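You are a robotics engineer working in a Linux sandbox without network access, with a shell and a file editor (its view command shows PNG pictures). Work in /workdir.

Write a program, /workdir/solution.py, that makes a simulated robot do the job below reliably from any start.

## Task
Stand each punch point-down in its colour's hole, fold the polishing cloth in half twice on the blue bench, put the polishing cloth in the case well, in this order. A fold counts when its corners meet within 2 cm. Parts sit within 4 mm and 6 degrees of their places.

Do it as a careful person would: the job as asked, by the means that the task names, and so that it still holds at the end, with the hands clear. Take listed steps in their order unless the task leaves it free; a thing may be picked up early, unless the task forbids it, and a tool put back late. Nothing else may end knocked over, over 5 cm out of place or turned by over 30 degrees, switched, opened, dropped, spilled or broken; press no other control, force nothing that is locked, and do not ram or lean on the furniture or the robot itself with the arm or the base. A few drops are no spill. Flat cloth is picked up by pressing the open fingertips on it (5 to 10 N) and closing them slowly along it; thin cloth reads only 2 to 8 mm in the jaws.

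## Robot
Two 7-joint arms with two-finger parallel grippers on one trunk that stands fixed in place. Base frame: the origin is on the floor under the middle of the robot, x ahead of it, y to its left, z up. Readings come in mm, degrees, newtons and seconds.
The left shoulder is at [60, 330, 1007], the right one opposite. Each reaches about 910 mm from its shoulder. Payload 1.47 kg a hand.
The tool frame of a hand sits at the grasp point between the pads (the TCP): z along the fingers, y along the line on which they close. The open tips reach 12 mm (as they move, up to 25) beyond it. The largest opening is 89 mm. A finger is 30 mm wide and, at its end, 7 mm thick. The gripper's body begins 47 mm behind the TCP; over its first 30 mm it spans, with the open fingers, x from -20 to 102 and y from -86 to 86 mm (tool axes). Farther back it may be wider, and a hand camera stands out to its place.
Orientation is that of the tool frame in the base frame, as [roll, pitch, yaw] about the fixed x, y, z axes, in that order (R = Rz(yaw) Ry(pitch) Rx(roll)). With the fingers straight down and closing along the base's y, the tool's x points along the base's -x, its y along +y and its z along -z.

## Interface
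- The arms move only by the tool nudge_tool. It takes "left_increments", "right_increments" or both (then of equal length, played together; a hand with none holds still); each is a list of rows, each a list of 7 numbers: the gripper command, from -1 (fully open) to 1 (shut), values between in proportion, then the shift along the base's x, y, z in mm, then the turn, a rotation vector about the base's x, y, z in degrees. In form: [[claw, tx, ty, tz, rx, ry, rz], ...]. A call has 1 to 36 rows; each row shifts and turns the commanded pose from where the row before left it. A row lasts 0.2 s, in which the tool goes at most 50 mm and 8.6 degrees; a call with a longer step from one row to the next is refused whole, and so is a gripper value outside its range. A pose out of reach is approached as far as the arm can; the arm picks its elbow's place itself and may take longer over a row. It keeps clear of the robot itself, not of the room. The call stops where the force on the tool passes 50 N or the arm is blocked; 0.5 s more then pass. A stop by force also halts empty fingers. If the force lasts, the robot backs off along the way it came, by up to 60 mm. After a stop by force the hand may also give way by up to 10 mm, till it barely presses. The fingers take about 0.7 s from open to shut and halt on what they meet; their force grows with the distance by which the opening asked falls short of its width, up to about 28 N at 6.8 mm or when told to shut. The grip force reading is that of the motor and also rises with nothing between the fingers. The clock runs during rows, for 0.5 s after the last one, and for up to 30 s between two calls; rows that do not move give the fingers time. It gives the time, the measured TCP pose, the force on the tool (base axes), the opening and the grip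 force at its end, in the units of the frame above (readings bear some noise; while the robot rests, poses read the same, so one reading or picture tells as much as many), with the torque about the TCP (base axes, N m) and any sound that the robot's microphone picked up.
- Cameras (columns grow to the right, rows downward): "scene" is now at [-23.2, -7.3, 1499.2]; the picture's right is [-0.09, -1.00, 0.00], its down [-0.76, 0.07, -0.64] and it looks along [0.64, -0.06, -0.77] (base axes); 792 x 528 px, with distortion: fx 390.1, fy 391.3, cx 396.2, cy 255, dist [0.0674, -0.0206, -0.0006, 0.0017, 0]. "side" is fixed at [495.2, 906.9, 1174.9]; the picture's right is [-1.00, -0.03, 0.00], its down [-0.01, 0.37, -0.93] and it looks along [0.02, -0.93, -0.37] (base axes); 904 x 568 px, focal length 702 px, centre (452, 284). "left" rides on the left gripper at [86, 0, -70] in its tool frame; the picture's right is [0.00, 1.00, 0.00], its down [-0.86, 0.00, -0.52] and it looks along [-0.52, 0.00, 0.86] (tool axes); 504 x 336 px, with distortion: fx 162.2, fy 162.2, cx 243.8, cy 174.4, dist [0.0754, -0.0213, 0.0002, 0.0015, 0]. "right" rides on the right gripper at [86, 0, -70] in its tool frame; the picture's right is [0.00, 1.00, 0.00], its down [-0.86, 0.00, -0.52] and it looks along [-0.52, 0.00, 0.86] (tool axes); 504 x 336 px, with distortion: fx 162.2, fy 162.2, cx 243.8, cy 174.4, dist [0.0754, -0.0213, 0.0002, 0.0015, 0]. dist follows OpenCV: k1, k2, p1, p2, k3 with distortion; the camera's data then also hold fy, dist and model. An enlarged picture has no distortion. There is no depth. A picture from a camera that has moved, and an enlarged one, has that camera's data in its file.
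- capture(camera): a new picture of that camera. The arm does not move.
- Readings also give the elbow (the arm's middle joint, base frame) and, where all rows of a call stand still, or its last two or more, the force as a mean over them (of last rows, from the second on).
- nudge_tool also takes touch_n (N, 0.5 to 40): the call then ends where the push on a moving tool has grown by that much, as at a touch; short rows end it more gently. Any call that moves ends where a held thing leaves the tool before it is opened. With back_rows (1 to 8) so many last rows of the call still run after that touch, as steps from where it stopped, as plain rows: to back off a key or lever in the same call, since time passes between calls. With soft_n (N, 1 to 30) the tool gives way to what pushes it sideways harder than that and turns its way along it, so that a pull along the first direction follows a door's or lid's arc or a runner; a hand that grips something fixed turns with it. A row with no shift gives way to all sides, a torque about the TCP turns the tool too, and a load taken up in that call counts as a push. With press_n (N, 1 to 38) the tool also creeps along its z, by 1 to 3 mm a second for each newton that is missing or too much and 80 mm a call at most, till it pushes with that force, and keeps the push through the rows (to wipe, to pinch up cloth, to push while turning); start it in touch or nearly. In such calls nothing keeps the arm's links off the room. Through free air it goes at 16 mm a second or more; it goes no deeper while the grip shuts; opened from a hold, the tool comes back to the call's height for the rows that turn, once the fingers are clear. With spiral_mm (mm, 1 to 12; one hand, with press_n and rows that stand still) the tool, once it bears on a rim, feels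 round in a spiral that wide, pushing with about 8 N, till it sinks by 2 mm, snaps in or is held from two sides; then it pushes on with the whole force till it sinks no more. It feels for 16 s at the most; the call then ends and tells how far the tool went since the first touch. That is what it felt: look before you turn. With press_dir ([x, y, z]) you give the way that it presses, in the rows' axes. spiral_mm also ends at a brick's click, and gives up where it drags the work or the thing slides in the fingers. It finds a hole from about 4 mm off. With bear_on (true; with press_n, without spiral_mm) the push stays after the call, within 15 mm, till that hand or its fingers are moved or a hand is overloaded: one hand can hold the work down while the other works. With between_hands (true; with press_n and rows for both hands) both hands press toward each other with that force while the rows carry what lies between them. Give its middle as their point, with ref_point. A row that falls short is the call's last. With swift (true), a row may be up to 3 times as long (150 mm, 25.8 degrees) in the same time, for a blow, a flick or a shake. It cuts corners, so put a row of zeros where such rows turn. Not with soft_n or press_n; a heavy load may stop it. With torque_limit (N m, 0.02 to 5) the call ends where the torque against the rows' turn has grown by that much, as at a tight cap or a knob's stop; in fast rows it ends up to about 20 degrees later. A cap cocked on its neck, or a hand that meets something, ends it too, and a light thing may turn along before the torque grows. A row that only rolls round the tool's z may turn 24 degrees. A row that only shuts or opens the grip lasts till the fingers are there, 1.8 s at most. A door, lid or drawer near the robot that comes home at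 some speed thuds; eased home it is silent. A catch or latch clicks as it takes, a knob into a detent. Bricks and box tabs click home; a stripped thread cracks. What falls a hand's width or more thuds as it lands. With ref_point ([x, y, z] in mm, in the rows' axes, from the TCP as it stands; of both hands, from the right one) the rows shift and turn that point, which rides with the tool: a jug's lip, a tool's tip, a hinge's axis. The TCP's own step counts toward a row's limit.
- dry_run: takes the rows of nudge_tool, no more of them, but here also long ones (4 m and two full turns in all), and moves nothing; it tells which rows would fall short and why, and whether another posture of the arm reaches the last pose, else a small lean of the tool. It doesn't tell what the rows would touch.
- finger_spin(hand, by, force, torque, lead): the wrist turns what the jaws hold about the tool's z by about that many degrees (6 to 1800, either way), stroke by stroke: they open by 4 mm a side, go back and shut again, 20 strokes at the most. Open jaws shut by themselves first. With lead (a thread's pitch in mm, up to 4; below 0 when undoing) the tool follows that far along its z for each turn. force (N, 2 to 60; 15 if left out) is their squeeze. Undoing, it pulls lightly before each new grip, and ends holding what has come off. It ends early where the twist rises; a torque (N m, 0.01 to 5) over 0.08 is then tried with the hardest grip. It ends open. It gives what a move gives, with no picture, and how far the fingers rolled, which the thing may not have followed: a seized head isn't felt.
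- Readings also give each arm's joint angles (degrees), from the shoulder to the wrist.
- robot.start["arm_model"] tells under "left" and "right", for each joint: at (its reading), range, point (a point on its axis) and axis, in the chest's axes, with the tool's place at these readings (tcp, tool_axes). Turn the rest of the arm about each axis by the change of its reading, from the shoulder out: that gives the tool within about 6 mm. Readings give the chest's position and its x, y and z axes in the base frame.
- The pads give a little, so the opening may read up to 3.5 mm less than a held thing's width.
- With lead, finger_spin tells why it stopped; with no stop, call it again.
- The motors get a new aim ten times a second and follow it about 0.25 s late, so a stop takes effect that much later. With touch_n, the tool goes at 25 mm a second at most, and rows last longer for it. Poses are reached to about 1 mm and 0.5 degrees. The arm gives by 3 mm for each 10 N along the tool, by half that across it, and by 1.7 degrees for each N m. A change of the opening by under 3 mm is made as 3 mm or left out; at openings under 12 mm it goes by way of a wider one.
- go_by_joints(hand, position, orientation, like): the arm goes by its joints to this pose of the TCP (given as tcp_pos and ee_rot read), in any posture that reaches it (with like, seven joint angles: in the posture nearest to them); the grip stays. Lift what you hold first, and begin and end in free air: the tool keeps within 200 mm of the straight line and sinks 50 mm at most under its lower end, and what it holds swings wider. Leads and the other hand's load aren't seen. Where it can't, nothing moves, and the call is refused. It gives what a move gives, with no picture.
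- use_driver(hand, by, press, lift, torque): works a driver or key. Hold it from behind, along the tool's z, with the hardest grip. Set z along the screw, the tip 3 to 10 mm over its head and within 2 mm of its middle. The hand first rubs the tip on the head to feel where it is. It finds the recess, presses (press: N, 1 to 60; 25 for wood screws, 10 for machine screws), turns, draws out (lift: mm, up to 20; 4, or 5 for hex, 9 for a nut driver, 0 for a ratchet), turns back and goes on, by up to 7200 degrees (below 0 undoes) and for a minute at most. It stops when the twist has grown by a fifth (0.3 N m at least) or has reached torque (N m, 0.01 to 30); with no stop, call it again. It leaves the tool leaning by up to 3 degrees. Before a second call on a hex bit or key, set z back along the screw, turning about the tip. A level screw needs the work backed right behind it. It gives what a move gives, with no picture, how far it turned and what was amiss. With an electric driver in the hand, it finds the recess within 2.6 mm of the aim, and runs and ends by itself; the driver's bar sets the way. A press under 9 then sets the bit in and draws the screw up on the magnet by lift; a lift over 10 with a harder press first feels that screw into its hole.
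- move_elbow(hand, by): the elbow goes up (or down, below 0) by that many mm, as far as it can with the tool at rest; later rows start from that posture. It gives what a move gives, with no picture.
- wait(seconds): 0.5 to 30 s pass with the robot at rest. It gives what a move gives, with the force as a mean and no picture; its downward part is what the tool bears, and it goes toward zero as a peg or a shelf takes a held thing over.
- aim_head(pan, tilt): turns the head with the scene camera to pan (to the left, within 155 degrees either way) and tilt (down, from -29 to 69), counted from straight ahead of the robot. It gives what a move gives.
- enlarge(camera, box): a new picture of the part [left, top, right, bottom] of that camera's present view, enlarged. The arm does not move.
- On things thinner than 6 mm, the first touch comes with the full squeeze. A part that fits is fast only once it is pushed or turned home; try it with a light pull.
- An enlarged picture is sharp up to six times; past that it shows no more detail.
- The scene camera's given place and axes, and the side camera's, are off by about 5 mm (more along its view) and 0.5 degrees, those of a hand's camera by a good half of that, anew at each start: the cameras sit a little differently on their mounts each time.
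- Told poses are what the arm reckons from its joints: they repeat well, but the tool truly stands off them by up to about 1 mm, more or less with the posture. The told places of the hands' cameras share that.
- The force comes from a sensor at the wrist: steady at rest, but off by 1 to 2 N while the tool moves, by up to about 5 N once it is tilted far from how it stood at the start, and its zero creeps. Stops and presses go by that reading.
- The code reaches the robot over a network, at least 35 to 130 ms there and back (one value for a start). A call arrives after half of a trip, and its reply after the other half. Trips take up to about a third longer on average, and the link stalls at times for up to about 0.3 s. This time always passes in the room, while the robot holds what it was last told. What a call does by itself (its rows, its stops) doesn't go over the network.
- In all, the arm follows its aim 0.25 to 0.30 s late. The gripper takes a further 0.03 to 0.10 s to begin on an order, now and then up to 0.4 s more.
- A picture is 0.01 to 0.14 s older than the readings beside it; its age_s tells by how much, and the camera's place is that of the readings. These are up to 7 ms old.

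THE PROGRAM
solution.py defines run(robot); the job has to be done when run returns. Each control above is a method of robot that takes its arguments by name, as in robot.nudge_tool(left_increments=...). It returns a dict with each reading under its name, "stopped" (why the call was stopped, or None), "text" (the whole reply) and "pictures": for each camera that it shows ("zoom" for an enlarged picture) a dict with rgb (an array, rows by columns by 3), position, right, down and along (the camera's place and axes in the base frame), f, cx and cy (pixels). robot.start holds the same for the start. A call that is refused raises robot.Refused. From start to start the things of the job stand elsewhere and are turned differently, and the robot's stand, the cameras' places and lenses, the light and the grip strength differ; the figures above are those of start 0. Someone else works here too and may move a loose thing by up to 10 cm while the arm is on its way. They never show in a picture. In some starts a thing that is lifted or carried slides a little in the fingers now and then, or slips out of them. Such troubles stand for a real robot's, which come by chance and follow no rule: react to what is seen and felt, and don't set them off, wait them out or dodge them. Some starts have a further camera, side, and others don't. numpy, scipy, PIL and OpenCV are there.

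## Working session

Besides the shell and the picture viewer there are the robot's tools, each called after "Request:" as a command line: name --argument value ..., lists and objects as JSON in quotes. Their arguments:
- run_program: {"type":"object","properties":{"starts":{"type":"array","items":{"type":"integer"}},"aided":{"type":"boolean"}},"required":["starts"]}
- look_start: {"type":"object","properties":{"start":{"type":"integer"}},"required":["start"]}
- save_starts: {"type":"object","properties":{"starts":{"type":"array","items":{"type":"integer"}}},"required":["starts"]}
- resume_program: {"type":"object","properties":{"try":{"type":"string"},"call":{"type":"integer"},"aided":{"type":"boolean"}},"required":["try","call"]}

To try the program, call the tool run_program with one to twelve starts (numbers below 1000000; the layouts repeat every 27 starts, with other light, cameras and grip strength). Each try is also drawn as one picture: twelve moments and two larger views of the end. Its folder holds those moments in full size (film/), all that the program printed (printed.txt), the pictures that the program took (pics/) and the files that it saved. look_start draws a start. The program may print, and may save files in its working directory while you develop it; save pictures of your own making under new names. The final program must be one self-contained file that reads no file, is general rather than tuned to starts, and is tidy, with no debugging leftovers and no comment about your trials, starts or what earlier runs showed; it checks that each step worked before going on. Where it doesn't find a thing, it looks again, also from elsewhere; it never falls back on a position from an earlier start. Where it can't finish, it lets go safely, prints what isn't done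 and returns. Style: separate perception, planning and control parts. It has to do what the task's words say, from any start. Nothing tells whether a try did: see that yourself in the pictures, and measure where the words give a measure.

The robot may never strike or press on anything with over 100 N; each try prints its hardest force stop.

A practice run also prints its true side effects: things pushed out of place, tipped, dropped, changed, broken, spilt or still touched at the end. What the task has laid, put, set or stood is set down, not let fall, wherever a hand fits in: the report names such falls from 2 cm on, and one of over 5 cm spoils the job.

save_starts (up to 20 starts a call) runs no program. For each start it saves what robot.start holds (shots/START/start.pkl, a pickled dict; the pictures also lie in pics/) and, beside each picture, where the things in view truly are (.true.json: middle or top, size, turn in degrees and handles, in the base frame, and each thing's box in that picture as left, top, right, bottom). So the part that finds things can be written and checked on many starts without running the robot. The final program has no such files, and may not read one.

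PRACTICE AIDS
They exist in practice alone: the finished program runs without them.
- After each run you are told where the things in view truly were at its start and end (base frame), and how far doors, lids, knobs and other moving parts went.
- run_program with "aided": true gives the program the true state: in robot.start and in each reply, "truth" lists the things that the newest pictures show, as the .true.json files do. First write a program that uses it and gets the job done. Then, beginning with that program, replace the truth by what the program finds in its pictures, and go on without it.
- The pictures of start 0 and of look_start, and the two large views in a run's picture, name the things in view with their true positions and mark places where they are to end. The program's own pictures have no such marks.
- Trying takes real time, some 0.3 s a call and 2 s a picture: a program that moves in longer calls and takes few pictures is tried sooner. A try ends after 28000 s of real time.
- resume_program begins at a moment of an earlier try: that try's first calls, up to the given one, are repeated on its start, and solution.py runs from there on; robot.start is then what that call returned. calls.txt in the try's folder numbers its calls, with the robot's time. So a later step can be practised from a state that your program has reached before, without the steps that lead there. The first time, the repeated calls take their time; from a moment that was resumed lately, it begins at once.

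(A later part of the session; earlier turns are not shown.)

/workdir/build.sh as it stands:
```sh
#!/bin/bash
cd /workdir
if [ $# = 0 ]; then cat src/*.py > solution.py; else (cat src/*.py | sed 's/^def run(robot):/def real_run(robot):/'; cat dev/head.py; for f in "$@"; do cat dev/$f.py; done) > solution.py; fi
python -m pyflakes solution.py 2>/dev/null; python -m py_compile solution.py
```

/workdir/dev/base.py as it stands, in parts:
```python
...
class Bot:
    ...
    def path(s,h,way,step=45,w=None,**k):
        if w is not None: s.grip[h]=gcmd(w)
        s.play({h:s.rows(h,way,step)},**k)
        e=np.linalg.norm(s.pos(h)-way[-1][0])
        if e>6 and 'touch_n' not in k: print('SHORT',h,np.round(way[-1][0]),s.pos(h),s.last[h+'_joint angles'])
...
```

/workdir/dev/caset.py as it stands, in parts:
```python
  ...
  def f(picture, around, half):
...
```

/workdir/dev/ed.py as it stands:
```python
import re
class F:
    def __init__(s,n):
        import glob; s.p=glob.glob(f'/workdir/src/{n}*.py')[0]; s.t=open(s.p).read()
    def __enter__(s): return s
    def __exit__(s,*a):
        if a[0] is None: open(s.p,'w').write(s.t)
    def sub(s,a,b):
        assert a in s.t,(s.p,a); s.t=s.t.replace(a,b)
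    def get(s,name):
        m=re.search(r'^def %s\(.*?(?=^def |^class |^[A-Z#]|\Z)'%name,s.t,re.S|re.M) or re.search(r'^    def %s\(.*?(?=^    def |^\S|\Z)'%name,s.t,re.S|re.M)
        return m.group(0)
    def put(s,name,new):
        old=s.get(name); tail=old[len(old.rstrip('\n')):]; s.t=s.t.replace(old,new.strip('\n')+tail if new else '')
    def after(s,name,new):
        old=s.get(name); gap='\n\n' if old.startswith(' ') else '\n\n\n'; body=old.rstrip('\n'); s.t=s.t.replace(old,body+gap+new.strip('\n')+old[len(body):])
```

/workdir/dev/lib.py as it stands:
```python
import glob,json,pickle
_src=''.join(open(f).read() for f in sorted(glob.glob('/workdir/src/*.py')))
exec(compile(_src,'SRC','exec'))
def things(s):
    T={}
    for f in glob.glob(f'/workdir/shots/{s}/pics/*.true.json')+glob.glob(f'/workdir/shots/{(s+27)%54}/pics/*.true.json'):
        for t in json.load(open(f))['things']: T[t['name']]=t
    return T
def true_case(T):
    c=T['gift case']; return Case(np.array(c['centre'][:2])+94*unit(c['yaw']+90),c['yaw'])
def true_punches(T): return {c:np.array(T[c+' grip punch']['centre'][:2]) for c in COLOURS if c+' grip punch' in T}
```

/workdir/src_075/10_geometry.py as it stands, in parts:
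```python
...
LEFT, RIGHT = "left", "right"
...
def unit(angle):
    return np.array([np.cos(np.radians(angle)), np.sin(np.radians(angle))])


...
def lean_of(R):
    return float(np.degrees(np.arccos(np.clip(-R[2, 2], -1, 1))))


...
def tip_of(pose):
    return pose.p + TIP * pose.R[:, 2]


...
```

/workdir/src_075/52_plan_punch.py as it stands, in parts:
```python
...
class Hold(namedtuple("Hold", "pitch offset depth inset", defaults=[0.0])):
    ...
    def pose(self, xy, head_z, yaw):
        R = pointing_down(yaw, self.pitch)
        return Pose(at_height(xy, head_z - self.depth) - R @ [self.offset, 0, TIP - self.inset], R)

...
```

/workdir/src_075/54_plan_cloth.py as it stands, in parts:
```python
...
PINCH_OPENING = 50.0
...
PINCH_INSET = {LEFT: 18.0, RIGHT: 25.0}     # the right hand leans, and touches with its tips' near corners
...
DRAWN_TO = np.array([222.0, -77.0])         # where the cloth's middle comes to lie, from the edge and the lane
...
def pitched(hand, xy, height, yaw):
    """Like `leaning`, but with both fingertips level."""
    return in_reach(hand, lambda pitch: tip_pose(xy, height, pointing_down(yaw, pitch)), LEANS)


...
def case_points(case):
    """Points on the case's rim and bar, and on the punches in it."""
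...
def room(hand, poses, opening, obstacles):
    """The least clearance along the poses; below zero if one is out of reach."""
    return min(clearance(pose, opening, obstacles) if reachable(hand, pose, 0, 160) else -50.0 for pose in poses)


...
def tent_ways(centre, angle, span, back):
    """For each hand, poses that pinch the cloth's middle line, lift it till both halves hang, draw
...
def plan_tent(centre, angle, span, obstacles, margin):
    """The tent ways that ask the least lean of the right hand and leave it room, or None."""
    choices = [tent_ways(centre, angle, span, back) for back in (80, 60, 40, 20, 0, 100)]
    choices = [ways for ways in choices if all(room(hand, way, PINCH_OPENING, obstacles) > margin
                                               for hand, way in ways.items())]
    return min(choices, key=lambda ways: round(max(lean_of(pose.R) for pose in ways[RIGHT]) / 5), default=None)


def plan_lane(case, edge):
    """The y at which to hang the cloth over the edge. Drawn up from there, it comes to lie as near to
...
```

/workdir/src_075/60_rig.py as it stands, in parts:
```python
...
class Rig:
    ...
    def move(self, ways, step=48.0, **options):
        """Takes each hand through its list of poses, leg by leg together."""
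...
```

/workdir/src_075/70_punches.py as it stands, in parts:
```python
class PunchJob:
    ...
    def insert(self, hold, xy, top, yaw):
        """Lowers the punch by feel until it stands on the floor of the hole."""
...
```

```bash
cd /workdir && cat > dev/lanes.py <<'E'
import sys; sys.path.insert(0,'dev')
exec(open('dev/lib.py').read())
for s in range(27):
    T=things(s); case=true_case(T); b=T['blue bench']; edge=(b['top'] if 'top' in b else b['centre'])[0]-423
    lane=plan_lane(case,edge); c=np.array([edge,lane])+DRAWN_TO; out=[]
    for ang in (-55,-59,-51):
        w=plan_tent(c,ang,292,case_points(case),6)
        if w is None: out.append(None); continue
        al=[round((tip_of(p)[:2]-tip_of(w[LEFT][0])[:2])@unit(ang)) for p in w[LEFT]]
        out.append((min(al),al[-1],round(max(lean_of(p.R) for p in w[RIGHT])),round(min(room(h,x,50,case_points(case)) for h,x in w.items()))))
    print(s,edge,round(lane),out)
E
python dev/lanes.py > /tmp/old.txt; cat > /tmp/e.py <<'E'
import sys; sys.path.insert(0,'dev')
from ed import F
with F('54') as f:
    f.put('tent_ways','''def tent_ways(centre, angle, span, back, run):
    """For each hand, poses that pinch the cloth's middle line, lift it till both halves hang and draw `back`
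    (the first four), and lay the halves down together toward `angle`. Their ends touch down in the course of
    a nearly level `run`, so that they trail; set down upright, they would curl under."""
    spots = {hand: centre + (span / 2 - PINCH_INSET[hand]) * unit(angle + side)
             for hand, side in ((LEFT, 90), (RIGHT, -90))}
    landing = run - back
    stations = [(0, 0), (0, 60), (0, 155), (-back, 152), (2 - back, 142), (landing, 122), (landing + 65, 58),
                (landing + 110, 18), (landing + 124, 10)]
    return {hand: [pitched(hand, spot + along * unit(angle), height, angle + 90) for along, height in stations]
            for hand, spot in spots.items()}
''')
    f.put('plan_tent','''def plan_tent(centre, angle, span, obstacles, margin):
    """The tent ways that ask the least lean of the right hand and leave it room, or None."""
    choices = [tent_ways(centre, angle, span, back, run) for run in (72, 46) for back in (80, 60, 40, 20, 0, 100)]
    choices = [ways for ways in choices if all(room(hand, way, PINCH_OPENING, obstacles) > margin
                                               for hand, way in ways.items())]
    return min(choices, key=lambda ways: max(20, max(lean_of(pose.R) for pose in ways[RIGHT])) // 7, default=None)
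''')
with F('74') as f:
    f.sub('''                rig.move({hand: way[1:] for hand, way in ways.items()}, step=25)
''','''                rig.move({hand: way[1:4] for hand, way in ways.items()}, step=25)
                rig.move({hand: way[4:] for hand, way in ways.items()}, step=49)
''')
E
python /tmp/e.py; python dev/lanes.py > /tmp/new.txt; paste -d'\n' /tmp/old.txt /tmp/new.txt
```

```text
0 332.0 518 [(-60, 85, 46, 12), (-40, 105, 47, 10), (-60, 85, 40, 9)]
0 332.0 598 [None, None, None]
1 332.0 428 [(-20, 125, 16, 76), (0, 145, 16, 61), (-40, 105, 16, 90)]
1 332.0 428 [(-60, 136, 20, 67), (-40, 156, 20, 52), (-80, 116, 20, 82)]
2 332.0 428 [(-20, 125, 16, 18), (0, 145, 16, 12), (-40, 105, 16, 26)]
2 332.0 428 [(-60, 136, 20, 8), (-40, 130, 20, 24), (-80, 116, 20, 15)]
3 382.0 417 [(-40, 105, 21, 22), (-20, 125, 21, 11), (-60, 85, 21, 32)]
3 382.0 417 [(-80, 116, 26, 18), (-60, 110, 27, 20), (-60, 110, 21, 14)]
4 332.0 428 [(-20, 125, 16, 45), (0, 145, 16, 36), (-40, 105, 16, 55)]
4 332.0 428 [(-60, 136, 20, 36), (-40, 156, 20, 27), (-80, 116, 20, 45)]
5 382.0 407 [(-60, 85, 21, 30), (-40, 105, 22, 24), (-80, 65, 21, 37)]
5 382.0 407 [(-80, 116, 24, 7), (-80, 116, 27, 15), (-80, 90, 21, 19)]
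6 332.0 498 [(-40, 105, 35, 19), (-20, 125, 35, 18), (-40, 105, 32, 11)]
6 332.0 498 [(-60, 110, 39, 16), (-40, 130, 39, 14), (-20, 176, 29, 6)]
7 332.0 428 [(-20, 125, 16, 28), (0, 145, 16, 22), (-40, 105, 16, 42)]
7 332.0 428 [(-60, 136, 20, 23), (-40, 156, 20, 13), (-80, 116, 20, 33)]
8 432.0 376 [(-60, 85, 22, 21), (-40, 105, 22, 13), (-80, 65, 21, 30)]
8 432.0 376 [(-80, 116, 23, 8), (-80, 90, 26, 25), (-80, 90, 21, 15)]
9 382.0 397 [(-40, 105, 17, 64), (-20, 125, 17, 52), (-60, 85, 17, 75)]
9 382.0 397 [(-60, 136, 19, 38), (-40, 156, 20, 27), (-80, 116, 19, 51)]
10 332.0 428 [(-20, 125, 16, 166), (0, 145, 16, 155), (-40, 105, 16, 177)]
10 332.0 428 [(-60, 136, 20, 155), (-40, 156, 20, 144), (-80, 116, 20, 166)]
11 232.0 490 [(0, 145, 17, 111), (0, 145, 20, 123), (0, 145, 16, 101)]
11 232.0 490 [(-20, 176, 20, 82), (0, 196, 20, 81), (-40, 156, 20, 90)]
12 382.0 497 [(-60, 85, 45, 26), (-40, 105, 46, 17), (-60, 85, 41, 16)]
12 382.0 497 [(-100, 96, 55, 15), (-80, 116, 55, 8), (-80, 90, 44, 11)]
13 332.0 428 [(-20, 125, 16, 47), (0, 145, 16, 37), (-40, 105, 16, 58)]
13 332.0 428 [(-60, 136, 20, 38), (-40, 156, 20, 28), (-80, 116, 20, 48)]
14 282.0 459 [(-20, 125, 17, 103), (0, 145, 17, 93), (-40, 105, 17, 115)]
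14 282.0 459 [(-40, 156, 20, 73), (-20, 176, 20, 64), (-60, 136, 20, 84)]
15 332.0 448 [(-40, 105, 22, 33), (-20, 125, 22, 23), (0, 145, 17, 11)]
15 332.0 448 [(-20, 150, 20, 7), (-40, 130, 25, 20), (-40, 156, 20, 7)]
16 382.0 397 [(-40, 105, 17, 59), (-20, 125, 17, 47), (-60, 85, 17, 72)]
16 382.0 397 [(-60, 136, 19, 34), (-40, 156, 20, 24), (-80, 116, 19, 46)]
17 332.0 428 [(-20, 125, 16, 183), (0, 145, 16, 166), (-40, 105, 16, 194)]
17 332.0 428 [(-60, 136, 20, 172), (-40, 156, 20, 157), (-80, 116, 20, 183)]
18 332.0 498 [(-40, 105, 35, 20), (-20, 125, 35, 13), (-40, 105, 32, 11)]
18 332.0 498 [(-60, 110, 39, 16), (-40, 130, 39, 8), (-60, 110, 35, 7)]
19 282.0 499 [(-40, 105, 30, 15), (-40, 105, 34, 20), (-40, 105, 27, 8)]
19 282.0 499 [(-60, 110, 34, 10), (-60, 110, 39, 16), (-80, 90, 33, 19)]
20 332.0 518 [(-40, 105, 41, 16), (-20, 125, 42, 10), (-40, 105, 37, 13)]
20 332.0 518 [(-60, 110, 46, 15), (0, 196, 38, 7), (-60, 110, 41, 10)]
21 332.0 428 [(-20, 125, 16, 12), (-40, 105, 20, 33), (-40, 105, 16, 22)]
21 332.0 428 [(0, 196, 14, 11), (0, 196, 16, 7), (-80, 116, 20, 12)]
22 332.0 428 [(-20, 125, 16, 51), (0, 145, 16, 37), (-40, 105, 16, 65)]
22 332.0 428 [(-60, 136, 20, 45), (-40, 156, 20, 31), (-80, 116, 20, 59)]
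23 332.0 428 [(-20, 125, 16, 76), (0, 145, 16, 65), (-40, 105, 16, 87)]
23 332.0 428 [(-60, 136, 20, 66), (-40, 156, 20, 55), (-80, 116, 20, 76)]
24 332.0 428 [(-20, 125, 16, 67), (0, 145, 16, 53), (-40, 105, 16, 78)]
24 332.0 428 [(-60, 136, 20, 63), (-40, 156, 20, 47), (-80, 116, 20, 74)]
25 332.0 428 [(-20, 125, 16, 96), (0, 145, 16, 84), (-40, 105, 16, 109)]
25 332.0 428 [(-60, 136, 20, 86), (-40, 156, 20, 74), (-80, 116, 20, 100)]
26 332.0 428 [(-20, 125, 16, 43), (0, 145, 16, 37), (-40, 105, 16, 51)]
26 332.0 428 [(-60, 136, 20, 34), (-40, 156, 20, 29), (-80, 116, 20, 41)]
```

```bash
cd /workdir && cat > /tmp/e.py <<'E'
import sys; sys.path.insert(0,'dev')
from ed import F
with F('54') as f:
    f.put('plan_tent','''def plan_tent(centre, angle, span, obstacles, margin):
    """The tent ways that leave the hands room, with a long run and little lean of the right hand; or None.
    The folded cloth stays within the ground that the flat one covered."""
    choices = []
    for run, landing in product((72, 46, 20), (22, 2, -18, -38, -58)):
        ways = tent_ways(centre, angle, span, run, landing)
        if 0 <= run - landing <= 105 and all(room(hand, way, PINCH_OPENING, obstacles) > margin for hand, way in ways.items()):
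            choices.append((max(20, *(lean_of(pose.R) for pose in ways[RIGHT])) - 0.2 * run, ways))
    return min(choices, key=lambda choice: choice[0])[1] if choices else None
'''.replace('(22, 2, -18, -38, -58)','(20, 0, -20, -40, -60)'))
    f.put('tent_ways','''def tent_ways(centre, angle, span, run, landing):
    """For each hand, poses that pinch the cloth's middle line, lift it till both halves hang and draw back
    (the first four), and lay the halves down together toward `angle`. Their ends touch down in a nearly level
    `run` up to `landing`, so that they trail; set down upright, they would curl under."""
    spots = {hand: centre + (span / 2 - PINCH_INSET[hand]) * unit(angle + side)
             for hand, side in ((LEFT, 90), (RIGHT, -90))}
    stations = [(0, 0), (0, 60), (0, 155), (landing - run, 152), (landing - run + 2, 142), (landing, 122),
                (landing + 65, 58), (landing + 110, 18), (landing + 124, 10)]
    return {hand: [pitched(hand, spot + along * unit(angle), height, angle + 90) for along, height in stations]
            for hand, spot in spots.items()}
''')
E
python /tmp/e.py; time python dev/lanes.py > /tmp/new.txt; paste -d'\n' /tmp/old.txt /tmp/new.txt | awk 'NR%2==0 || /^(0|12|20|6|18|19) /'
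```

```text
0 332.0 518 [(-60, 85, 46, 12), (-40, 105, 47, 10), (-60, 85, 40, 9)]
0 332.0 528 [(-40, 104, 45, 11), (-40, 104, 51, 9), (-60, 84, 44, 18)]
1 332.0 428 [(-52, 144, 19, 61), (-52, 144, 22, 62), (-52, 144, 17, 60)]
2 332.0 428 [(-72, 124, 22, 19), (-52, 144, 22, 13), (-72, 124, 19, 8)]
3 382.0 417 [(-72, 124, 25, 12), (-72, 124, 28, 12), (-92, 104, 24, 19)]
4 332.0 428 [(-52, 144, 19, 30), (-52, 144, 22, 37), (-52, 144, 17, 24)]
5 382.0 407 [(-92, 104, 25, 17), (-72, 124, 26, 8), (-92, 104, 22, 8)]
6 332.0 498 [(-40, 105, 35, 19), (-20, 125, 35, 18), (-40, 105, 32, 11)]
6 332.0 498 [(-66, 104, 40, 20), (-20, 124, 35, 19), (-92, 104, 40, 12)]
7 332.0 428 [(-52, 144, 19, 19), (-52, 144, 22, 22), (-52, 144, 17, 17)]
8 432.0 376 [(-72, 124, 23, 8), (-92, 104, 28, 14), (-92, 104, 22, 14)]
9 382.0 397 [(-52, 144, 19, 33), (-52, 144, 21, 36), (-52, 144, 17, 35)]
10 332.0 428 [(-52, 144, 19, 148), (-52, 144, 22, 156), (-52, 144, 17, 138)]
11 232.0 490 [(-52, 144, 26, 112), (-26, 144, 24, 124), (-52, 144, 22, 102)]
12 382.0 497 [(-60, 85, 45, 26), (-40, 105, 46, 17), (-60, 85, 41, 16)]
12 382.0 497 [(-40, 104, 41, 7), (-40, 104, 46, 17), (-86, 84, 45, 17)]
13 332.0 428 [(-52, 144, 19, 31), (-52, 144, 22, 38), (-52, 144, 17, 25)]
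14 282.0 459 [(-52, 144, 22, 85), (-52, 144, 25, 94), (-52, 144, 19, 76)]
15 332.0 448 [(-52, 144, 24, 11), (-52, 144, 27, 12), (-52, 144, 21, 12)]
16 382.0 397 [(-52, 144, 19, 29), (-52, 144, 21, 32), (-52, 144, 17, 26)]
17 332.0 428 [(-52, 144, 19, 164), (-52, 144, 22, 167), (-52, 144, 17, 156)]
18 332.0 498 [(-40, 105, 35, 20), (-20, 125, 35, 13), (-40, 105, 32, 11)]
18 332.0 498 [(-66, 104, 40, 21), (-20, 124, 35, 14), (-92, 104, 40, 12)]
19 282.0 499 [(-40, 105, 30, 15), (-40, 105, 34, 20), (-40, 105, 27, 8)]
19 282.0 499 [(-66, 104, 35, 16), (-40, 104, 34, 21), (-92, 104, 35, 9)]
20 332.0 518 [(-40, 105, 41, 16), (-20, 125, 42, 10), (-40, 105, 37, 13)]
20 332.0 518 [(-40, 104, 41, 16), (-20, 124, 42, 11), (-92, 104, 47, 13)]
21 332.0 428 [(-72, 124, 22, 13), (-52, 144, 22, 6), (-72, 124, 19, 7)]
22 332.0 428 [(-52, 144, 19, 40), (-52, 144, 22, 38), (-52, 144, 17, 43)]
23 332.0 428 [(-52, 144, 19, 59), (-52, 144, 22, 66), (-52, 144, 17, 50)]
24 332.0 428 [(-52, 144, 19, 59), (-52, 144, 22, 53), (-52, 144, 17, 59)]
25 332.0 428 [(-52, 144, 19, 79), (-52, 144, 22, 85), (-52, 144, 17, 77)]
26 332.0 428 [(-52, 144, 19, 28), (-52, 144, 22, 38), (-52, 144, 17, 22)]
real	0m39.242s
user	0m38.661s
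sys	0m0.073s
```

```bash
cd /workdir && cat > /tmp/e.py <<'E'
import sys; sys.path.insert(0,'dev')
from ed import F
with F('54') as f:
    f.put('plan_tent','''def plan_tent(centre, angle, span, obstacles, margin):
    """The tent ways that leave the hands room, with a long run and little lean of the right hand; or None.
    The folded cloth stays within the ground that the flat one covered."""
    choices = []
    for run, landing in product((72, 46, 20), (20, 0, -20, -40, -60)):
        ways = tent_ways(centre, angle, span, run, landing)
        free = min(room(hand, way, PINCH_OPENING, obstacles) for hand, way in ways.items())
        if free > margin and run - landing < 110:
            choices.append((max(20, *(lean_of(pose.R) for pose in ways[RIGHT])) - 0.25 * run - min(free, 14), ways))
    return min(choices, key=lambda choice: choice[0])[1] if choices else None
''')
E
python /tmp/e.py; time python dev/lanes.py | awk '/^(0|2|3|5|8|12|20|6|18|19|21) /'; ./build.sh all
```

```text
0 332.0 528 [(-40, 104, 45, 11), (-60, 84, 55, 17), (-86, 84, 50, 18)]
2 332.0 428 [(-72, 124, 22, 19), (-52, 144, 22, 13), (-92, 104, 21, 27)]
3 382.0 417 [(-92, 104, 27, 23), (-72, 124, 28, 12), (-92, 104, 24, 19)]
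5 382.0 407 [(-92, 104, 25, 17), (-92, 104, 29, 24), (-86, 84, 21, 23)]
6 332.0 498 [(-92, 104, 46, 20), (-46, 124, 41, 19), (-92, 104, 40, 12)]
8 432.0 376 [(-92, 104, 24, 9), (-92, 104, 28, 14), (-92, 104, 22, 14)]
12 382.0 497 [(-86, 84, 51, 27), (-40, 104, 46, 17), (-86, 84, 45, 17)]
18 332.0 498 [(-92, 104, 46, 21), (-46, 124, 41, 14), (-92, 104, 40, 12)]
19 282.0 499 [(-92, 104, 41, 16), (-40, 104, 34, 21), (-92, 104, 35, 9)]
20 332.0 518 [(-66, 104, 47, 16), (-20, 124, 42, 11), (-92, 104, 47, 13)]
21 332.0 428 [(-72, 124, 22, 13), (-72, 124, 25, 21), (-92, 104, 21, 22)]
real	0m22.879s
user	0m22.997s
sys	0m0.068s
```

Request:
run_program --starts '[216,228,234,236,218,221,224,237,235,231,242,210]' --aided true

```text
start 216: the program ran to its end; ended at 524 s after 292 calls; force stops 0; side effects: none; picture: runs/081_start216/film.png
truly, at the start (base frame, mm): gift case middle [584.0, 55.0, 771.0], turned -21.0 degrees; white grip punch middle [702.0, -238.0, 802.0], turned -95.0 degrees; yellow grip punch middle [579.0, -227.0, 804.0], turned -95.0 degrees; orange grip punch middle [764.0, -244.0, 806.0], turned -95.0 degrees; red grip punch middle [641.0, -232.0, 808.0], turned -95.0 degrees; pink grip punch middle [795.0, -247.0, 810.0], turned -95.0 degrees; purple grip punch middle [548.0, -224.0, 812.0], turned -95.0 degrees; blue grip punch middle [672.0, -235.0, 814.0], turned -95.0 degrees; green grip punch middle [733.0, -241.0, 816.0], turned -95.0 degrees; black grip punch middle [610.0, -229.0, 818.0], turned -95.0 degrees; polishing cloth middle [578.0, 357.0, 756.0], its own corners [[618.0, 403.0, 741.0], [652.0, 302.0, 760.0], [620.0, 237.0, 741.0], [488.0, 411.0, 741.0]], 36% lying open; blue bench top [755.0,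 150.0, 740.0], turned -90.0 degrees; case well top [577.0, 37.0, 746.0], turned -21.0 degrees
truly, at the end (base frame, mm): gift case middle [584.0, 55.0, 771.0], turned -21.0 degrees; white grip punch middle [503.0, 188.0, 802.0], turned -99.0 degrees; yellow grip punch middle [532.0, 176.0, 804.0], turned -109.0 degrees; orange grip punch middle [561.0, 165.0, 806.0], turned -100.0 degrees; red grip punch middle [590.0, 154.0, 808.0], turned -107.0 degrees; pink grip punch middle [618.0, 143.0, 810.0], turned -65.0 degrees; purple grip punch middle [647.0, 131.0, 812.0], turned -101.0 degrees; blue grip punch middle [676.0, 120.0, 814.0], turned -96.0 degrees; green grip punch middle [705.0, 108.0, 816.0], turned -74.0 degrees; black grip punch middle [734.0, 97.0, 818.0], turned -69.0 degrees; polishing cloth middle [576.0, 34.0, 749.0], its own corners [[620.0, -56.0, 749.0], [616.0, -54.0, 751.0], [611.0, -55.0, 747.0], [616.0, -58.0, 749.0]], 28% lying open; blue bench top [755.0, 150.0, 740.0], turned -90.0 degrees; case well top [577.0, 37.0, 746.0], turned -21.0 degrees
#8 12 case [620.2, 136.6] 338.6
#14 21 mount left [-2.0, 2.0, -1.7, -0.2, -0.1, -0.0]
#22 32 case [620.2, 146.3] 338.7
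#28 42 mount right [1.2, 0.6, 2.2, -0.2, 0.0, 0.3]
#34 50 rack [671.7, -235.1] -5.5 9
#92 143 rack [671.5, -235.2] -5.6 5
#156 250 case [619.4, 142.3] 338.5
#161 257 cloth [567.6, 341.5] | open 0.36 top 51 d [75, 198, 218]  
#161 257 flat? 0.351 [202.7, 160.6, 141.6, 144.6]
#167 268 cloth [428.9, 524.0] | open 0.42 top 48 d [75, 214, 228]  
#167 268 corner [583.0, 500.2] 171.8 3.4
#174 287 cloth [552.8, 447.7] | open 0.70 top 15 d [208, 298, 418]  
#174 287 flat? 0.668 [288.3, 206.8, 230.2, 291.6]
#180 300 cloth [434.1, 533.0] | open 0.67 top 21 d [208, 293, 407]  
#180 300 corner [587.2, 502.6] 171.5 2.5
#188 320 cloth [549.8, 460.2] | open 0.98 top 7 d [288, 398, 422] [1, 1, 1, 1] 
#188 320 flat? 0.952 [284.9, 285.0, 284.5, 289.2]
#210 361 cloth [552.4, 460.5] | open 1.00 top 6 d [291, 411, 422] [1, 1, 1, 1] 
#210 361 tent [554.6, 461.7] -56.9 [46.0, 42.0, 42.0, 53.0, 52.0, 47.0, 33.0, 26.0, 25.0]
#219 388  hold (2.2, 20.0) (2.2, 27.9)
#229 407 cloth [576.3, 423.0] | open 0.52 top 17 d [6, 6, 291, 292, 294, 296] [3, 1, 1, 3] 
#229 407 folded? [2.5, 4.7] 0.971
#235 417 cloth [504.1, 595.9] | open 0.51 top 17 d [5, 6, 296, 298, 298, 300] [2, 1, 1, 3] 
#245 433 cloth [505.2, 596.0] | open 0.52 top 16 d [5, 5, 294, 295, 297, 298] [3, 1, 1, 3] 
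#251 442 cloth [458.4, 600.0] | open 0.51 top 15 d [5, 5, 292, 293, 294, 295] [3, 1, -10, -8] 
#251 442  offer 3.6 -0.1 [292.1, 151.3]
#253 449  hold (3.0, 27.7)
#255 452  page 293.8 16.0 0.2
#261 461 cloth [533.3, 598.1] | open 0.28 top 17 d [2, 4, 4, 5, 7, 8] 602,668,2 603,667,1 604,668,5 609,670,4 
#267 469 cloth [535.2, 598.7] | open 0.28 top 13 d [3, 4, 4, 5, 7, 7] 602,669,2 604,667,1 604,668,5 609,670,4 
#267 469 folded? [4.6, 7.8] 0.970
#269 473 case [619.5, 142.1] 338.6
#269 473 lay left [162.0, -113.0]
#275 485 cloth [377.6, 598.9] | open 0.27 top 11 d [2, 3, 4, 5, 6, 6] 446,670,2 448,669,1 447,670,5 452,672,3 
#275 485  offer -3.9 -0.5 [154.7, 151.3]
#278 494  hold (4.8, 27.8)
#288 518 case [619.9, 143.9] 338.7
#290 520 cloth well [578.8, 38.6] (array([575.,  38.]), -12.1) | open 0.28 top 18 d [4, 4, 5, 6, 6, 9] 620,-56,9 616,-54,11 611,-55,7 616,-58,9 [576.0, 34.0, 749.0]
#290 520 folded? [8.2, 8.3] 0.961
Done.
sim 524.3 real 1024 calls 292

start 228: the program ran to its end; ended at 479 s after 277 calls; force stops 0; side effects: none; picture: runs/081_start228/film.png
truly, at the start (base frame, mm): gift case middle [699.0, 48.0, 771.0], turned 85.0 degrees; white grip punch middle [587.0, -244.0, 802.0], turned -100.0 degrees; yellow grip punch middle [465.0, -223.0, 804.0], turned -100.0 degrees; orange grip punch middle [648.0, -255.0, 806.0], turned -100.0 degrees; red grip punch middle [526.0, -234.0, 808.0], turned -100.0 degrees; pink grip punch middle [679.0, -261.0, 810.0], turned -100.0 degrees; purple grip punch middle [434.0, -217.0, 812.0], turned -100.0 degrees; blue grip punch middle [556.0, -239.0, 814.0], turned -100.0 degrees; green grip punch middle [618.0, -250.0, 816.0], turned -100.0 degrees; black grip punch middle [495.0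, -228.0, 818.0], turned -100.0 degrees; polishing cloth middle [531.0, 357.0, 756.0], its own corners [[546.0, 413.0, 743.0], [599.0, 345.0, 773.0], [601.0, 250.0, 741.0], [418.0, 369.0, 741.0]], 37% lying open; blue bench top [805.0, 150.0, 740.0], turned -90.0 degrees; case well top [718.0, 46.0, 746.0], turned 85.0 degrees
truly, at the end (base frame, mm): gift case middle [699.0, 48.0, 771.0], turned 85.0 degrees; white grip punch middle [594.0, -67.0, 802.0], turned -47.0 degrees; yellow grip punch middle [597.0, -36.0, 804.0], turned -47.0 degrees; orange grip punch middle [600.0, -5.0, 806.0], turned -48.0 degrees; red grip punch middle [603.0, 26.0, 808.0], turned -47.0 degrees; pink grip punch middle [606.0, 57.0, 810.0], turned -47.0 degrees; purple grip punch middle [608.0, 87.0, 812.0], turned -47.0 degrees; blue grip punch middle [611.0, 118.0, 814.0], turned -28.0 degrees; green grip punch middle [614.0, 149.0, 816.0], turned -38.0 degrees; black grip punch middle [617.0, 180.0, 818.0], turned -50.0 degrees; polishing cloth middle [718.0, 40.0, 749.0], its own corners [[778.0, -41.0, 749.0], [776.0, -36.0, 747.0], [779.0, -31.0, 755.0], [779.0, -38.0, 757.0]], 28% lying open; blue bench top [805.0, 150.0, 740.0], turned -90.0 degrees; case well top [718.0, 46.0, 746.0], turned 85.0 degrees
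#8 12 case [603.7, 56.8] 84.5
#14 21 mount left [0.7, -0.4, 4.1, 0.1, -0.0, -0.1]
#22 32 case [604.7, 56.9] 84.7
#28 41 mount right [1.6, 0.9, -5.2, -0.0, 0.0, 0.2]
#34 50 rack [555.7, -240.2] -10.1 9
#146 220 case [606.0, 55.9] 84.8
#151 227 cloth [519.6, 345.6] | open 0.37 top 59 d [91, 185, 218]  
#151 227 flat? 0.361 [203.1, 189.9, 184.2, 73.9]
#157 238 cloth [458.1, 490.4] | open 0.38 top 45 d [69, 217, 218]  
#157 238 corner [575.9, 488.9] 194.1 8.1
#164 256 cloth [596.8, 427.6] | open 0.62 top 28 d [183, 294, 415]  
#164 256 flat? 0.595 [286.3, 182.1, 216.2, 289.9]
#171 270 cloth [468.5, 489.6] | open 0.64 top 20 d [179, 287, 409]  
#171 270 corner [602.5, 519.3] 191.7 6.9
#178 287 cloth [597.6, 433.9] | open 0.97 top 10 d [285, 395, 421] [1, 1, 1, 1] 
#178 287 flat? 0.954 [284.8, 282.8, 282.1, 289.8]
#195 320 cloth [598.6, 435.2] | open 0.99 top 6 d [287, 401, 422] [1, 1, 1, 1] 
#195 320 tent [600.6, 435.8] -58.0 [46.0, 42.0, 42.0, 55.0, 55.0, 46.0, 33.0, 28.0, 26.0]
#204 346  hold (2.6, 21.8) (2.6, 28.1)
#214 365 cloth [620.9, 395.4] | open 0.52 top 19 d [8, 10, 289, 295, 295, 301] [3, 1, 1, 1] 
#214 365 folded? [2.6, 7.6] 0.975
#220 374 cloth [552.4, 596.5] | open 0.52 top 19 d [9, 10, 292, 298, 298, 304] [3, 1, 1, 1] 
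#230 390 cloth [556.1, 594.0] | open 0.52 top 17 d [7, 9, 289, 294, 295, 300] [3, 1, 1, 1] 
#236 399 cloth [506.4, 599.6] | open 0.51 top 17 d [5, 9, 286, 288, 292, 294] [3, 1, -11, -12] 
#236 399  offer 3.7 0.4 [302.1, 152.0]
#238 406  hold (2.9, 28.0)
#240 409  page 294.4 14.5 -1.7
#246 418 cloth [579.4, 598.2] | open 0.26 top 18 d [5, 8, 11, 11, 12, 15] 655,668,3 658,665,1 644,667,7 654,669,11 
#252 426 cloth [579.1, 598.9] | open 0.27 top 16 d [3, 9, 10, 11, 11, 13] 655,669,2 656,666,1 645,668,7 654,670,11 
#252 426 folded? [2.6, 5.9] 0.972
#254 429 case [604.2, 54.3] 84.4
#254 429 lay left [-162.0, -113.0]
#260 441 cloth [431.3, 598.7] | open 0.27 top 13 d [4, 9, 10, 11, 12, 14] 504,671,2 506,668,1 494,670,7 503,673,11 
#260 441  offer 4.0 -0.3 [149.0, 153.2]
#263 450  hold (5.8, 28.2)
#273 474 case [605.0, 57.0] 84.7
#275 475 cloth well [717.5, 46.6] (array([716.,  44.]), -9.8) | open 0.28 top 18 d [6, 7, 9, 10, 11, 12] 778,-41,9 776,-36,7 779,-31,15 779,-38,17 [718.0, 40.0, 749.0]
#275 475 folded? [7.2, 7.5] 0.962
Done.
sim 478.7 real 950 calls 277

start 234: the program ran to its end; ended at 497 s after 289 calls; force stops 0; side effects: none; picture: runs/081_start234/film.png
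truly, at the start (base frame, mm): gift case middle [661.0, 57.0, 771.0], turned 162.0 degrees; white grip punch middle [637.0, -163.0, 802.0], turned -97.0 degrees; yellow grip punch middle [514.0, -149.0, 804.0], turned -97.0 degrees; orange grip punch middle [699.0, -170.0, 806.0], turned -97.0 degrees; red grip punch middle [575.0, -156.0, 808.0], turned -97.0 degrees; pink grip punch middle [729.0, -173.0, 810.0], turned -97.0 degrees; purple grip punch middle [483.0, -145.0, 812.0], turned -97.0 degrees; blue grip punch middle [606.0, -159.0, 814.0], turned -97.0 degrees; green grip punch middle [668.0, -166.0, 816.0], turned -97.0 degrees; black grip punch middle [545.0, -152.0, 818.0], turned -97.0 degrees; polishing cloth middle [565.0, 397.0, 758.0], its own corners [[581.0, 464.0, 741.0], [662.0, 376.0, 743.0], [608.0, 273.0, 741.0], [481.0, 456.0, 741.0]], 36% lying open; blue bench top [755.0, 150.0, 740.0], turned -90.0 degrees; case well top [666.0, 75.0, 746.0], turned 162.0 degrees
truly, at the end (base frame, mm): gift case middle [661.0, 57.0, 771.0], turned 162.0 degrees; white grip punch middle [750.0, -70.0, 802.0], turned -127.0 degrees; yellow grip punch middle [721.0, -61.0, 804.0], turned -105.0 degrees; orange grip punch middle [691.0, -52.0, 806.0], turned -120.0 degrees; red grip punch middle [661.0, -42.0, 808.0], turned -112.0 degrees; pink grip punch middle [632.0, -32.0, 810.0], turned -110.0 degrees; purple grip punch middle [603.0, -23.0, 812.0], turned -112.0 degrees; blue grip punch middle [573.0, -14.0, 814.0], turned -112.0 degrees; green grip punch middle [544.0, -5.0, 816.0], turned -112.0 degrees; black grip punch middle [514.0, 5.0, 818.0], turned -75.0 degrees; polishing cloth middle [671.0, 77.0, 749.0], its own corners [[754.0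, 128.0, 755.0], [762.0, 123.0, 750.0], [761.0, 123.0, 748.0], [754.0, 119.0, 747.0]], 28% lying open; blue bench top [755.0, 150.0, 740.0], turned -90.0 degrees; case well top [666.0, 75.0, 746.0], turned 162.0 degrees
#8 13 case [635.2, -33.3] 161.9
#14 24 mount left [0.7, -0.1, 4.2, -0.4, 0.0, -0.3]
#22 35 case [630.9, -34.2] 162.1
#28 46 mount right [-1.0, -1.4, -2.3, 0.1, -0.2, -0.0]
#34 54 rack [606.2, -159.5] -6.8 9
#100 148 rack [605.8, -158.5] -7.2 4
#152 223 case [633.8, -31.7] 162.4
#157 228 cloth [555.6, 382.4] | open 0.36 top 53 d [100, 198, 223]  
#157 228 flat? 0.350 [189.1, 155.5, 119.1, 158.5]
#164 240 cloth [427.5, 508.4] | open 0.40 top 44 d [62, 212, 227]  
#164 240 corner [531.7, 476.8] 183.6 4.1
#172 259 cloth [536.1, 410.6] | open 0.63 top 13 d [53, 292, 424]  
#172 259 flat? 0.584 [394.1, 36.0, 289.8, 287.8]
#178 271 cloth [397.7, 507.3] | open 0.61 top 7 d [52, 295, 422]  
#178 271 corner [539.2, 495.0] 176.0 16.1
#186 290 cloth [552.3, 431.0] | open 0.98 top 7 d [288, 399, 422] [7, 1, 1, 1] 
#186 290 flat? 0.958 [285.2, 287.1, 289.2, 288.1]
#208 333 cloth [552.8, 429.9] | open 1.00 top 6 d [290, 409, 422] [6, 1, 1, 1] 
#208 333 tent [553.5, 430.2] -57.1 [32.0, 31.0, 33.0, 41.0, 41.0, 32.0, 21.0, 16.0, 15.0]
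#216 363  hold (2.5, 25.7) (2.5, 25.1)
#226 381 cloth [588.3, 375.0] | open 0.52 top 17 d [5, 7, 294, 297, 298, 301] [1, 3, 3, 2] 
#226 381 folded? [5.6, 7.8] 0.968
#232 391 cloth [500.3, 598.3] | open 0.51 top 17 d [5, 7, 294, 297, 299, 302] [1, 3, 3, 2] 
#242 407 cloth [500.4, 597.1] | open 0.52 top 10 d [4, 6, 293, 296, 297, 300] [1, 3, 3, 2] 
#248 415 cloth [459.7, 599.2] | open 0.52 top 10 d [4, 16, 286, 289, 296, 299] [-15, -4, 3, 2] 
#248 415  offer 5.4 0.0 [299.3, 151.4]
#250 422  hold (2.8, 25.1)
#252 425  page 294.4 12.9 -0.2
#258 434 cloth [530.1, 597.9] | open 0.27 top 15 d [4, 5, 5, 9, 10, 11] 598,665,10 605,668,4 601,667,2 604,664,1 
#264 443 cloth [530.2, 598.2] | open 0.27 top 15 d [4, 4, 5, 9, 10, 11] 599,665,10 606,668,4 602,667,2 605,665,1 
#264 443 folded? [2.3, 4.8] 0.974
#266 446 case [632.7, -30.3] 162.5
#266 446 lay left [-162.0, -113.0]
#272 458 cloth [380.3, 599.8] | open 0.28 top 13 d [4, 4, 5, 9, 10, 11] 447,668,10 454,671,4 451,670,2 454,667,1 
#272 458  offer 3.1 0.0 [149.4, 152.0]
#275 468  hold (5.6, 25.1)
#285 492 case [633.2, -30.8] 162.5
#287 494 cloth well [667.1, 77.0] (array([669.,  78.]), -11.4) | open 0.28 top 20 d [2, 8, 9, 11, 11, 12] 754,128,15 762,123,10 761,123,8 754,119,7 [671.0, 77.0, 749.0]
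#287 494 folded? [7.0, 9.3] 0.963
Done.
sim 497.4 real 1001 calls 289

start 236: the program ran to its end; ended at 500 s after 287 calls; force stops 0; side effects: none; picture: runs/081_start236/film.png
truly, at the start (base frame, mm): gift case middle [682.0, 99.0, 771.0], turned 179.0 degrees; white grip punch middle [699.0, -288.0, 802.0], turned -74.0 degrees; yellow grip punch middle [580.0, -322.0, 804.0], turned -74.0 degrees; orange grip punch middle [759.0, -270.0, 806.0], turned -74.0 degrees; red grip punch middle [640.0, -305.0, 808.0], turned -74.0 degrees; pink grip punch middle [789.0, -262.0, 810.0], turned -74.0 degrees; purple grip punch middle [551.0, -331.0, 812.0], turned -74.0 degrees; blue grip punch middle [670.0, -296.0, 814.0], turned -74.0 degrees; green grip punch middle [729.0, -279.0, 816.0], turned -74.0 degrees; black grip punch middle [610.0, -313.0, 818.0], turned -74.0 degrees; polishing cloth middle [476.0, 340.0, 757.0], its own corners [[487.0, 404.0, 741.0], [545.0, 340.0, 775.0], [561.0, 267.0, 741.0], [382.0, 345.0, 741.0]], 34% lying open; blue bench top [755.0, 150.0, 740.0], turned -90.0 degrees; case well top [682.0, 118.0, 746.0], turned 179.0 degrees
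truly, at the end (base frame, mm): gift case middle [682.0, 99.0, 771.0], turned 179.0 degrees; white grip punch middle [804.0, 3.0, 802.0], turned -77.0 degrees; yellow grip punch middle [773.0, 4.0, 804.0], turned -72.0 degrees; orange grip punch middle [742.0, 4.0, 806.0], turned -80.0 degrees; red grip punch middle [711.0, 5.0, 808.0], turned -81.0 degrees; pink grip punch middle [680.0, 6.0, 810.0], turned -91.0 degrees; purple grip punch middle [650.0, 6.0, 812.0], turned -64.0 degrees; blue grip punch middle [618.0, 6.0, 814.0], turned -58.0 degrees; green grip punch middle [588.0, 7.0, 816.0], turned -73.0 degrees; black grip punch middle [556.0, 8.0, 818.0], turned -43.0 degrees; polishing cloth middle [688.0, 121.0, 749.0], its own corners [[763.0, 188.0, 749.0], [755.0, 187.0, 747.0], [755.0, 190.0, 752.0], [761.0, 189.0, 750.0]], 27% lying open; blue bench top [755.0, 150.0, 740.0], turned -90.0 degrees; case well top [682.0, 118.0, 746.0], turned 179.0 degrees
#8 13 case [678.6, 5.4] 179.2
#14 24 mount left [-0.1, -1.0, -0.3, 0.2, -0.1, 0.1]
#22 35 case [682.8, 6.1] 178.6
#28 45 mount right [0.5, 1.9, -2.2, -0.2, -0.2, -0.4]
#34 52 rack [669.2, -296.2] 16.1 9
#88 132 rack [669.4, -297.5] 16.1 5
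#152 229 case [681.7, 3.3] 178.9
#157 236 cloth [476.0, 328.3] | open 0.34 top 54 d [82, 167, 195]  
#157 236 flat? 0.322 [196.0, 159.6, 145.5, 125.8]
#164 247 cloth [400.7, 501.7] | open 0.36 top 43 d [89, 182, 200]  
#164 247 corner [503.6, 495.3] 201.2 3.0
#171 265 cloth [550.2, 441.9] | open 0.68 top 14 d [208, 297, 419]  
#171 265 flat? 0.643 [290.5, 205.2, 218.4, 289.2]
#177 278 cloth [430.7, 509.0] | open 0.67 top 17 d [208, 293, 411]  
#177 278 corner [578.1, 520.2] 184.2 6.9
#184 296 cloth [549.8, 439.0] | open 0.98 top 6 d [287, 397, 422] [5, 1, 1, 1] 
#184 296 flat? 0.950 [284.6, 283.9, 286.1, 288.0]
#206 334 cloth [549.1, 439.1] | open 1.00 top 6 d [288, 410, 422] [4, 1, 1, 1] 
#206 334 tent [552.2, 439.3] -56.5 [35.0, 33.0, 35.0, 42.0, 42.0, 37.0, 26.0, 20.0, 19.0]
#215 370  hold (2.9, 19.4) (2.4, 27.9)
#225 387 cloth [574.2, 397.8] | open 0.51 top 17 d [5, 6, 294, 297, 297, 300] [5, 1, 1, 3] 
#225 387 folded? [3.4, 5.3] 0.969
#231 396 cloth [504.0, 599.7] | open 0.52 top 17 d [5, 7, 295, 297, 299, 301] [5, 1, 1, 3] 
#241 412 cloth [504.4, 597.2] | open 0.52 top 15 d [4, 7, 294, 295, 298, 299] [5, 1, 1, 3] 
#247 421 cloth [458.4, 599.8] | open 0.51 top 14 d [6, 7, 289, 291, 292, 295] [5, 1, -12, -8] 
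#247 421  offer 3.8 -0.8 [292.0, 151.6]
#249 428  hold (2.9, 27.4)
#251 431  page 293.8 16.1 2.1
#257 441 cloth [532.1, 598.4] | open 0.27 top 14 d [4, 5, 5, 6, 8, 9] 604,669,3 607,668,1 601,669,7 609,669,6 
#263 449 cloth [532.5, 598.4] | open 0.27 top 14 d [4, 4, 5, 5, 7, 9] 605,670,3 608,668,1 602,669,7 609,669,5 
#263 449 folded? [2.7, 4.0] 0.977
#265 452 case [680.1, 5.2] 179.0
#265 452 lay left [-162.0, -113.0]
#271 464 cloth [381.9, 598.5] | open 0.27 top 12 d [4, 4, 5, 5, 7, 9] 451,674,3 454,672,1 448,673,7 455,674,5 
#271 464  offer 4.2 0.0 [152.4, 150.0]
#274 474  hold (5.1, 27.6)
#283 496 case [679.7, 4.9] 179.0
#285 497 cloth well [681.8, 117.9] (array([684., 118.]), -13.7) | open 0.27 top 17 d [2, 6, 6, 7, 8, 9] 763,188,9 755,187,7 755,190,12 761,189,10 [688.0, 121.0, 749.0]
#285 497 folded? [5.3, 9.2] 0.969
Done.
sim 499.9 real 943 calls 287

start 218: the program ran to its end; ended at 483 s after 285 calls; force stops 0; side effects: none; picture: runs/081_start218/film.png
truly, at the start (base frame, mm): gift case middle [633.0, -26.0, 771.0], turned 60.0 degrees; white grip punch middle [584.0, -312.0, 802.0], turned -90.0 degrees; yellow grip punch middle [460.0, -311.0, 804.0], turned -90.0 degrees; orange grip punch middle [646.0, -312.0, 806.0], turned -90.0 degrees; red grip punch middle [522.0, -312.0, 808.0], turned -90.0 degrees; pink grip punch middle [677.0, -312.0, 810.0], turned -90.0 degrees; purple grip punch middle [429.0, -311.0, 812.0], turned -90.0 degrees; blue grip punch middle [553.0, -312.0, 814.0], turned -90.0 degrees; green grip punch middle [615.0, -312.0, 816.0], turned -90.0 degrees; black grip punch middle [491.0, -312.0, 818.0], turned -90.0 degrees; polishing cloth middle [595.0, 313.0, 755.0], its own corners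 [[589.0, 382.0, 743.0], [674.0, 358.0, 743.0], [694.0, 243.0, 741.0], [455.0, 275.0, 741.0]], 39% lying open; blue bench top [755.0, 100.0, 740.0], turned -90.0 degrees; case well top [649.0, -36.0, 746.0], turned 60.0 degrees; tempering block middle [553.0, -312.0, 771.0], turned 0.0 degrees
truly, at the end (base frame, mm): gift case middle [633.0, -26.0, 771.0], turned 60.0 degrees; white grip punch middle [489.0, -87.0, 802.0], turned -45.0 degrees; yellow grip punch middle [505.0, -60.0, 804.0], turned -45.0 degrees; orange grip punch middle [520.0, -33.0, 806.0], turned -46.0 degrees; red grip punch middle [536.0, -6.0, 808.0], turned -45.0 degrees; pink grip punch middle [551.0, 21.0, 810.0], turned -45.0 degrees; purple grip punch middle [567.0, 48.0, 812.0], turned -45.0 degrees; blue grip punch middle [582.0, 74.0, 814.0], turned -45.0 degrees; green grip punch middle [598.0, 101.0, 816.0], turned -52.0 degrees; black grip punch middle [613.0, 129.0, 818.0], turned -52.0 degrees; polishing cloth middle [651.0, -38.0, 749.0], its own corners [[744.0, -7.0, 750.0], [744.0, -10.0, 752.0], [743.0, -18.0, 747.0], [748.0, -12.0, 748.0]], 28% lying open; blue bench top [755.0, 100.0, 740.0], turned -90.0 degrees; case well top [649.0, -36.0, 746.0], turned 60.0 degrees
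#8 12 case [550.3, 21.8] 60.1
#14 22 mount left [-0.3, -0.4, 4.6, 0.1, 0.0, -0.0]
#22 32 case [555.6, 23.0] 59.8
#28 41 mount right [1.5, 2.1, -7.4, -0.1, 0.2, 0.0]
#34 48 rack [553.0, -311.5] -0.2 9
#146 216 case [551.8, 20.8] 60.1
#151 222 cloth [586.3, 300.8] | open 0.39 top 49 d [88, 234, 241]  
#151 222 flat? 0.380 [182.4, 119.0, 210.2, 129.1]
#158 232 cloth [436.3, 439.7] | open 0.45 top 41 d [68, 233, 273]  
#158 232 corner [540.4, 407.7] 198.3 7.6
#165 250 cloth [547.1, 367.4] | open 0.60 top 31 d [159, 296, 410]  
#165 250 flat? 0.571 [65.5, 291.3, 210.9, 349.0]
#171 263 cloth [401.7, 428.1] | open 0.60 top 24 d [158, 293, 403]  
#171 263 corner [538.8, 439.2] 184.6 3.3
#178 280 cloth [547.7, 361.4] | open 0.97 top 10 d [287, 396, 421] [1, 1, 1, 1] 
#178 280 flat? 0.952 [283.8, 282.5, 284.4, 289.8]
#195 311 cloth [548.4, 363.7] | open 0.99 top 5 d [290, 404, 422] [1, 1, 1, 1] 
#195 311 tent [550.8, 363.5] -57.7 [14.0, 14.0, 17.0, 24.0, 23.0, 14.0, 6.0, 2.0, 1.0]
#204 335  hold (2.3, 28.2) (2.9, 18.1)
#214 354 cloth [593.3, 286.9] | open 0.52 top 18 d [5, 8, 294, 296, 298, 300] [3, 1, 1, 3] 
#214 354 folded? [4.9, 5.5] 0.965
#220 365 cloth [502.4, 599.8] | open 0.51 top 19 d [5, 9, 295, 298, 299, 302] [3, 1, 1, 3] 
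#230 380 cloth [502.9, 598.2] | open 0.51 top 17 d [5, 8, 293, 296, 297, 300] [3, 1, 1, 3] 
#236 388 cloth [456.4, 599.5] | open 0.51 top 17 d [6, 7, 290, 293, 295, 298] [3, 1, -9, -9] 
#236 388  offer 3.7 0.1 [300.2, 153.1]
#238 396  hold (2.9, 28.4)
#240 398  page 293.5 14.8 0.3
#246 408 cloth [535.1, 601.2] | open 0.28 top 15 d [5, 5, 6, 6, 9, 9] 608,666,3 612,665,1 605,664,6 613,669,5 
#252 416 cloth [534.5, 600.3] | open 0.28 top 15 d [5, 5, 6, 6, 9, 9] 608,666,3 612,665,1 605,664,6 613,669,5 
#252 416 folded? [4.7, 5.1] 0.971
#254 421 case [552.0, 21.4] 60.2
#254 421 lay right [162.0, -113.0]
#261 434 cloth [379.5, 291.6] | open 0.27 top 14 d [5, 5, 6, 6, 8, 9] 448,363,3 452,362,1 446,360,6 453,366,5 
#261 434  offer 1.1 0.0 [152.0, 152.3]
#267 443 cloth [378.2, 90.5] | open 0.28 top 14 d [4, 5, 5, 6, 8, 9] 447,162,3 450,161,1 444,159,6 451,165,5 
#267 443  offer -0.2 -0.0 [151.5, 152.5]
#272 457  hold (5.7, 27.8)
#281 478 case [551.8, 20.7] 59.9
#283 479 cloth well [649.6, -36.0] (array([647., -41.]), -12.0) | open 0.28 top 22 d [4, 6, 7, 8, 9, 11] 744,-7,10 744,-10,12 743,-18,7 748,-12,8 [651.0, -38.0, 749.0]
#283 479 folded? [7.9, 9.0] 0.962
Done.
sim 483.4 real 917 calls 285

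start 221: the program ran to its end; ended at 1872 s after 905 calls; force stops 0; side effects: none; picture: runs/081_start221/film.png
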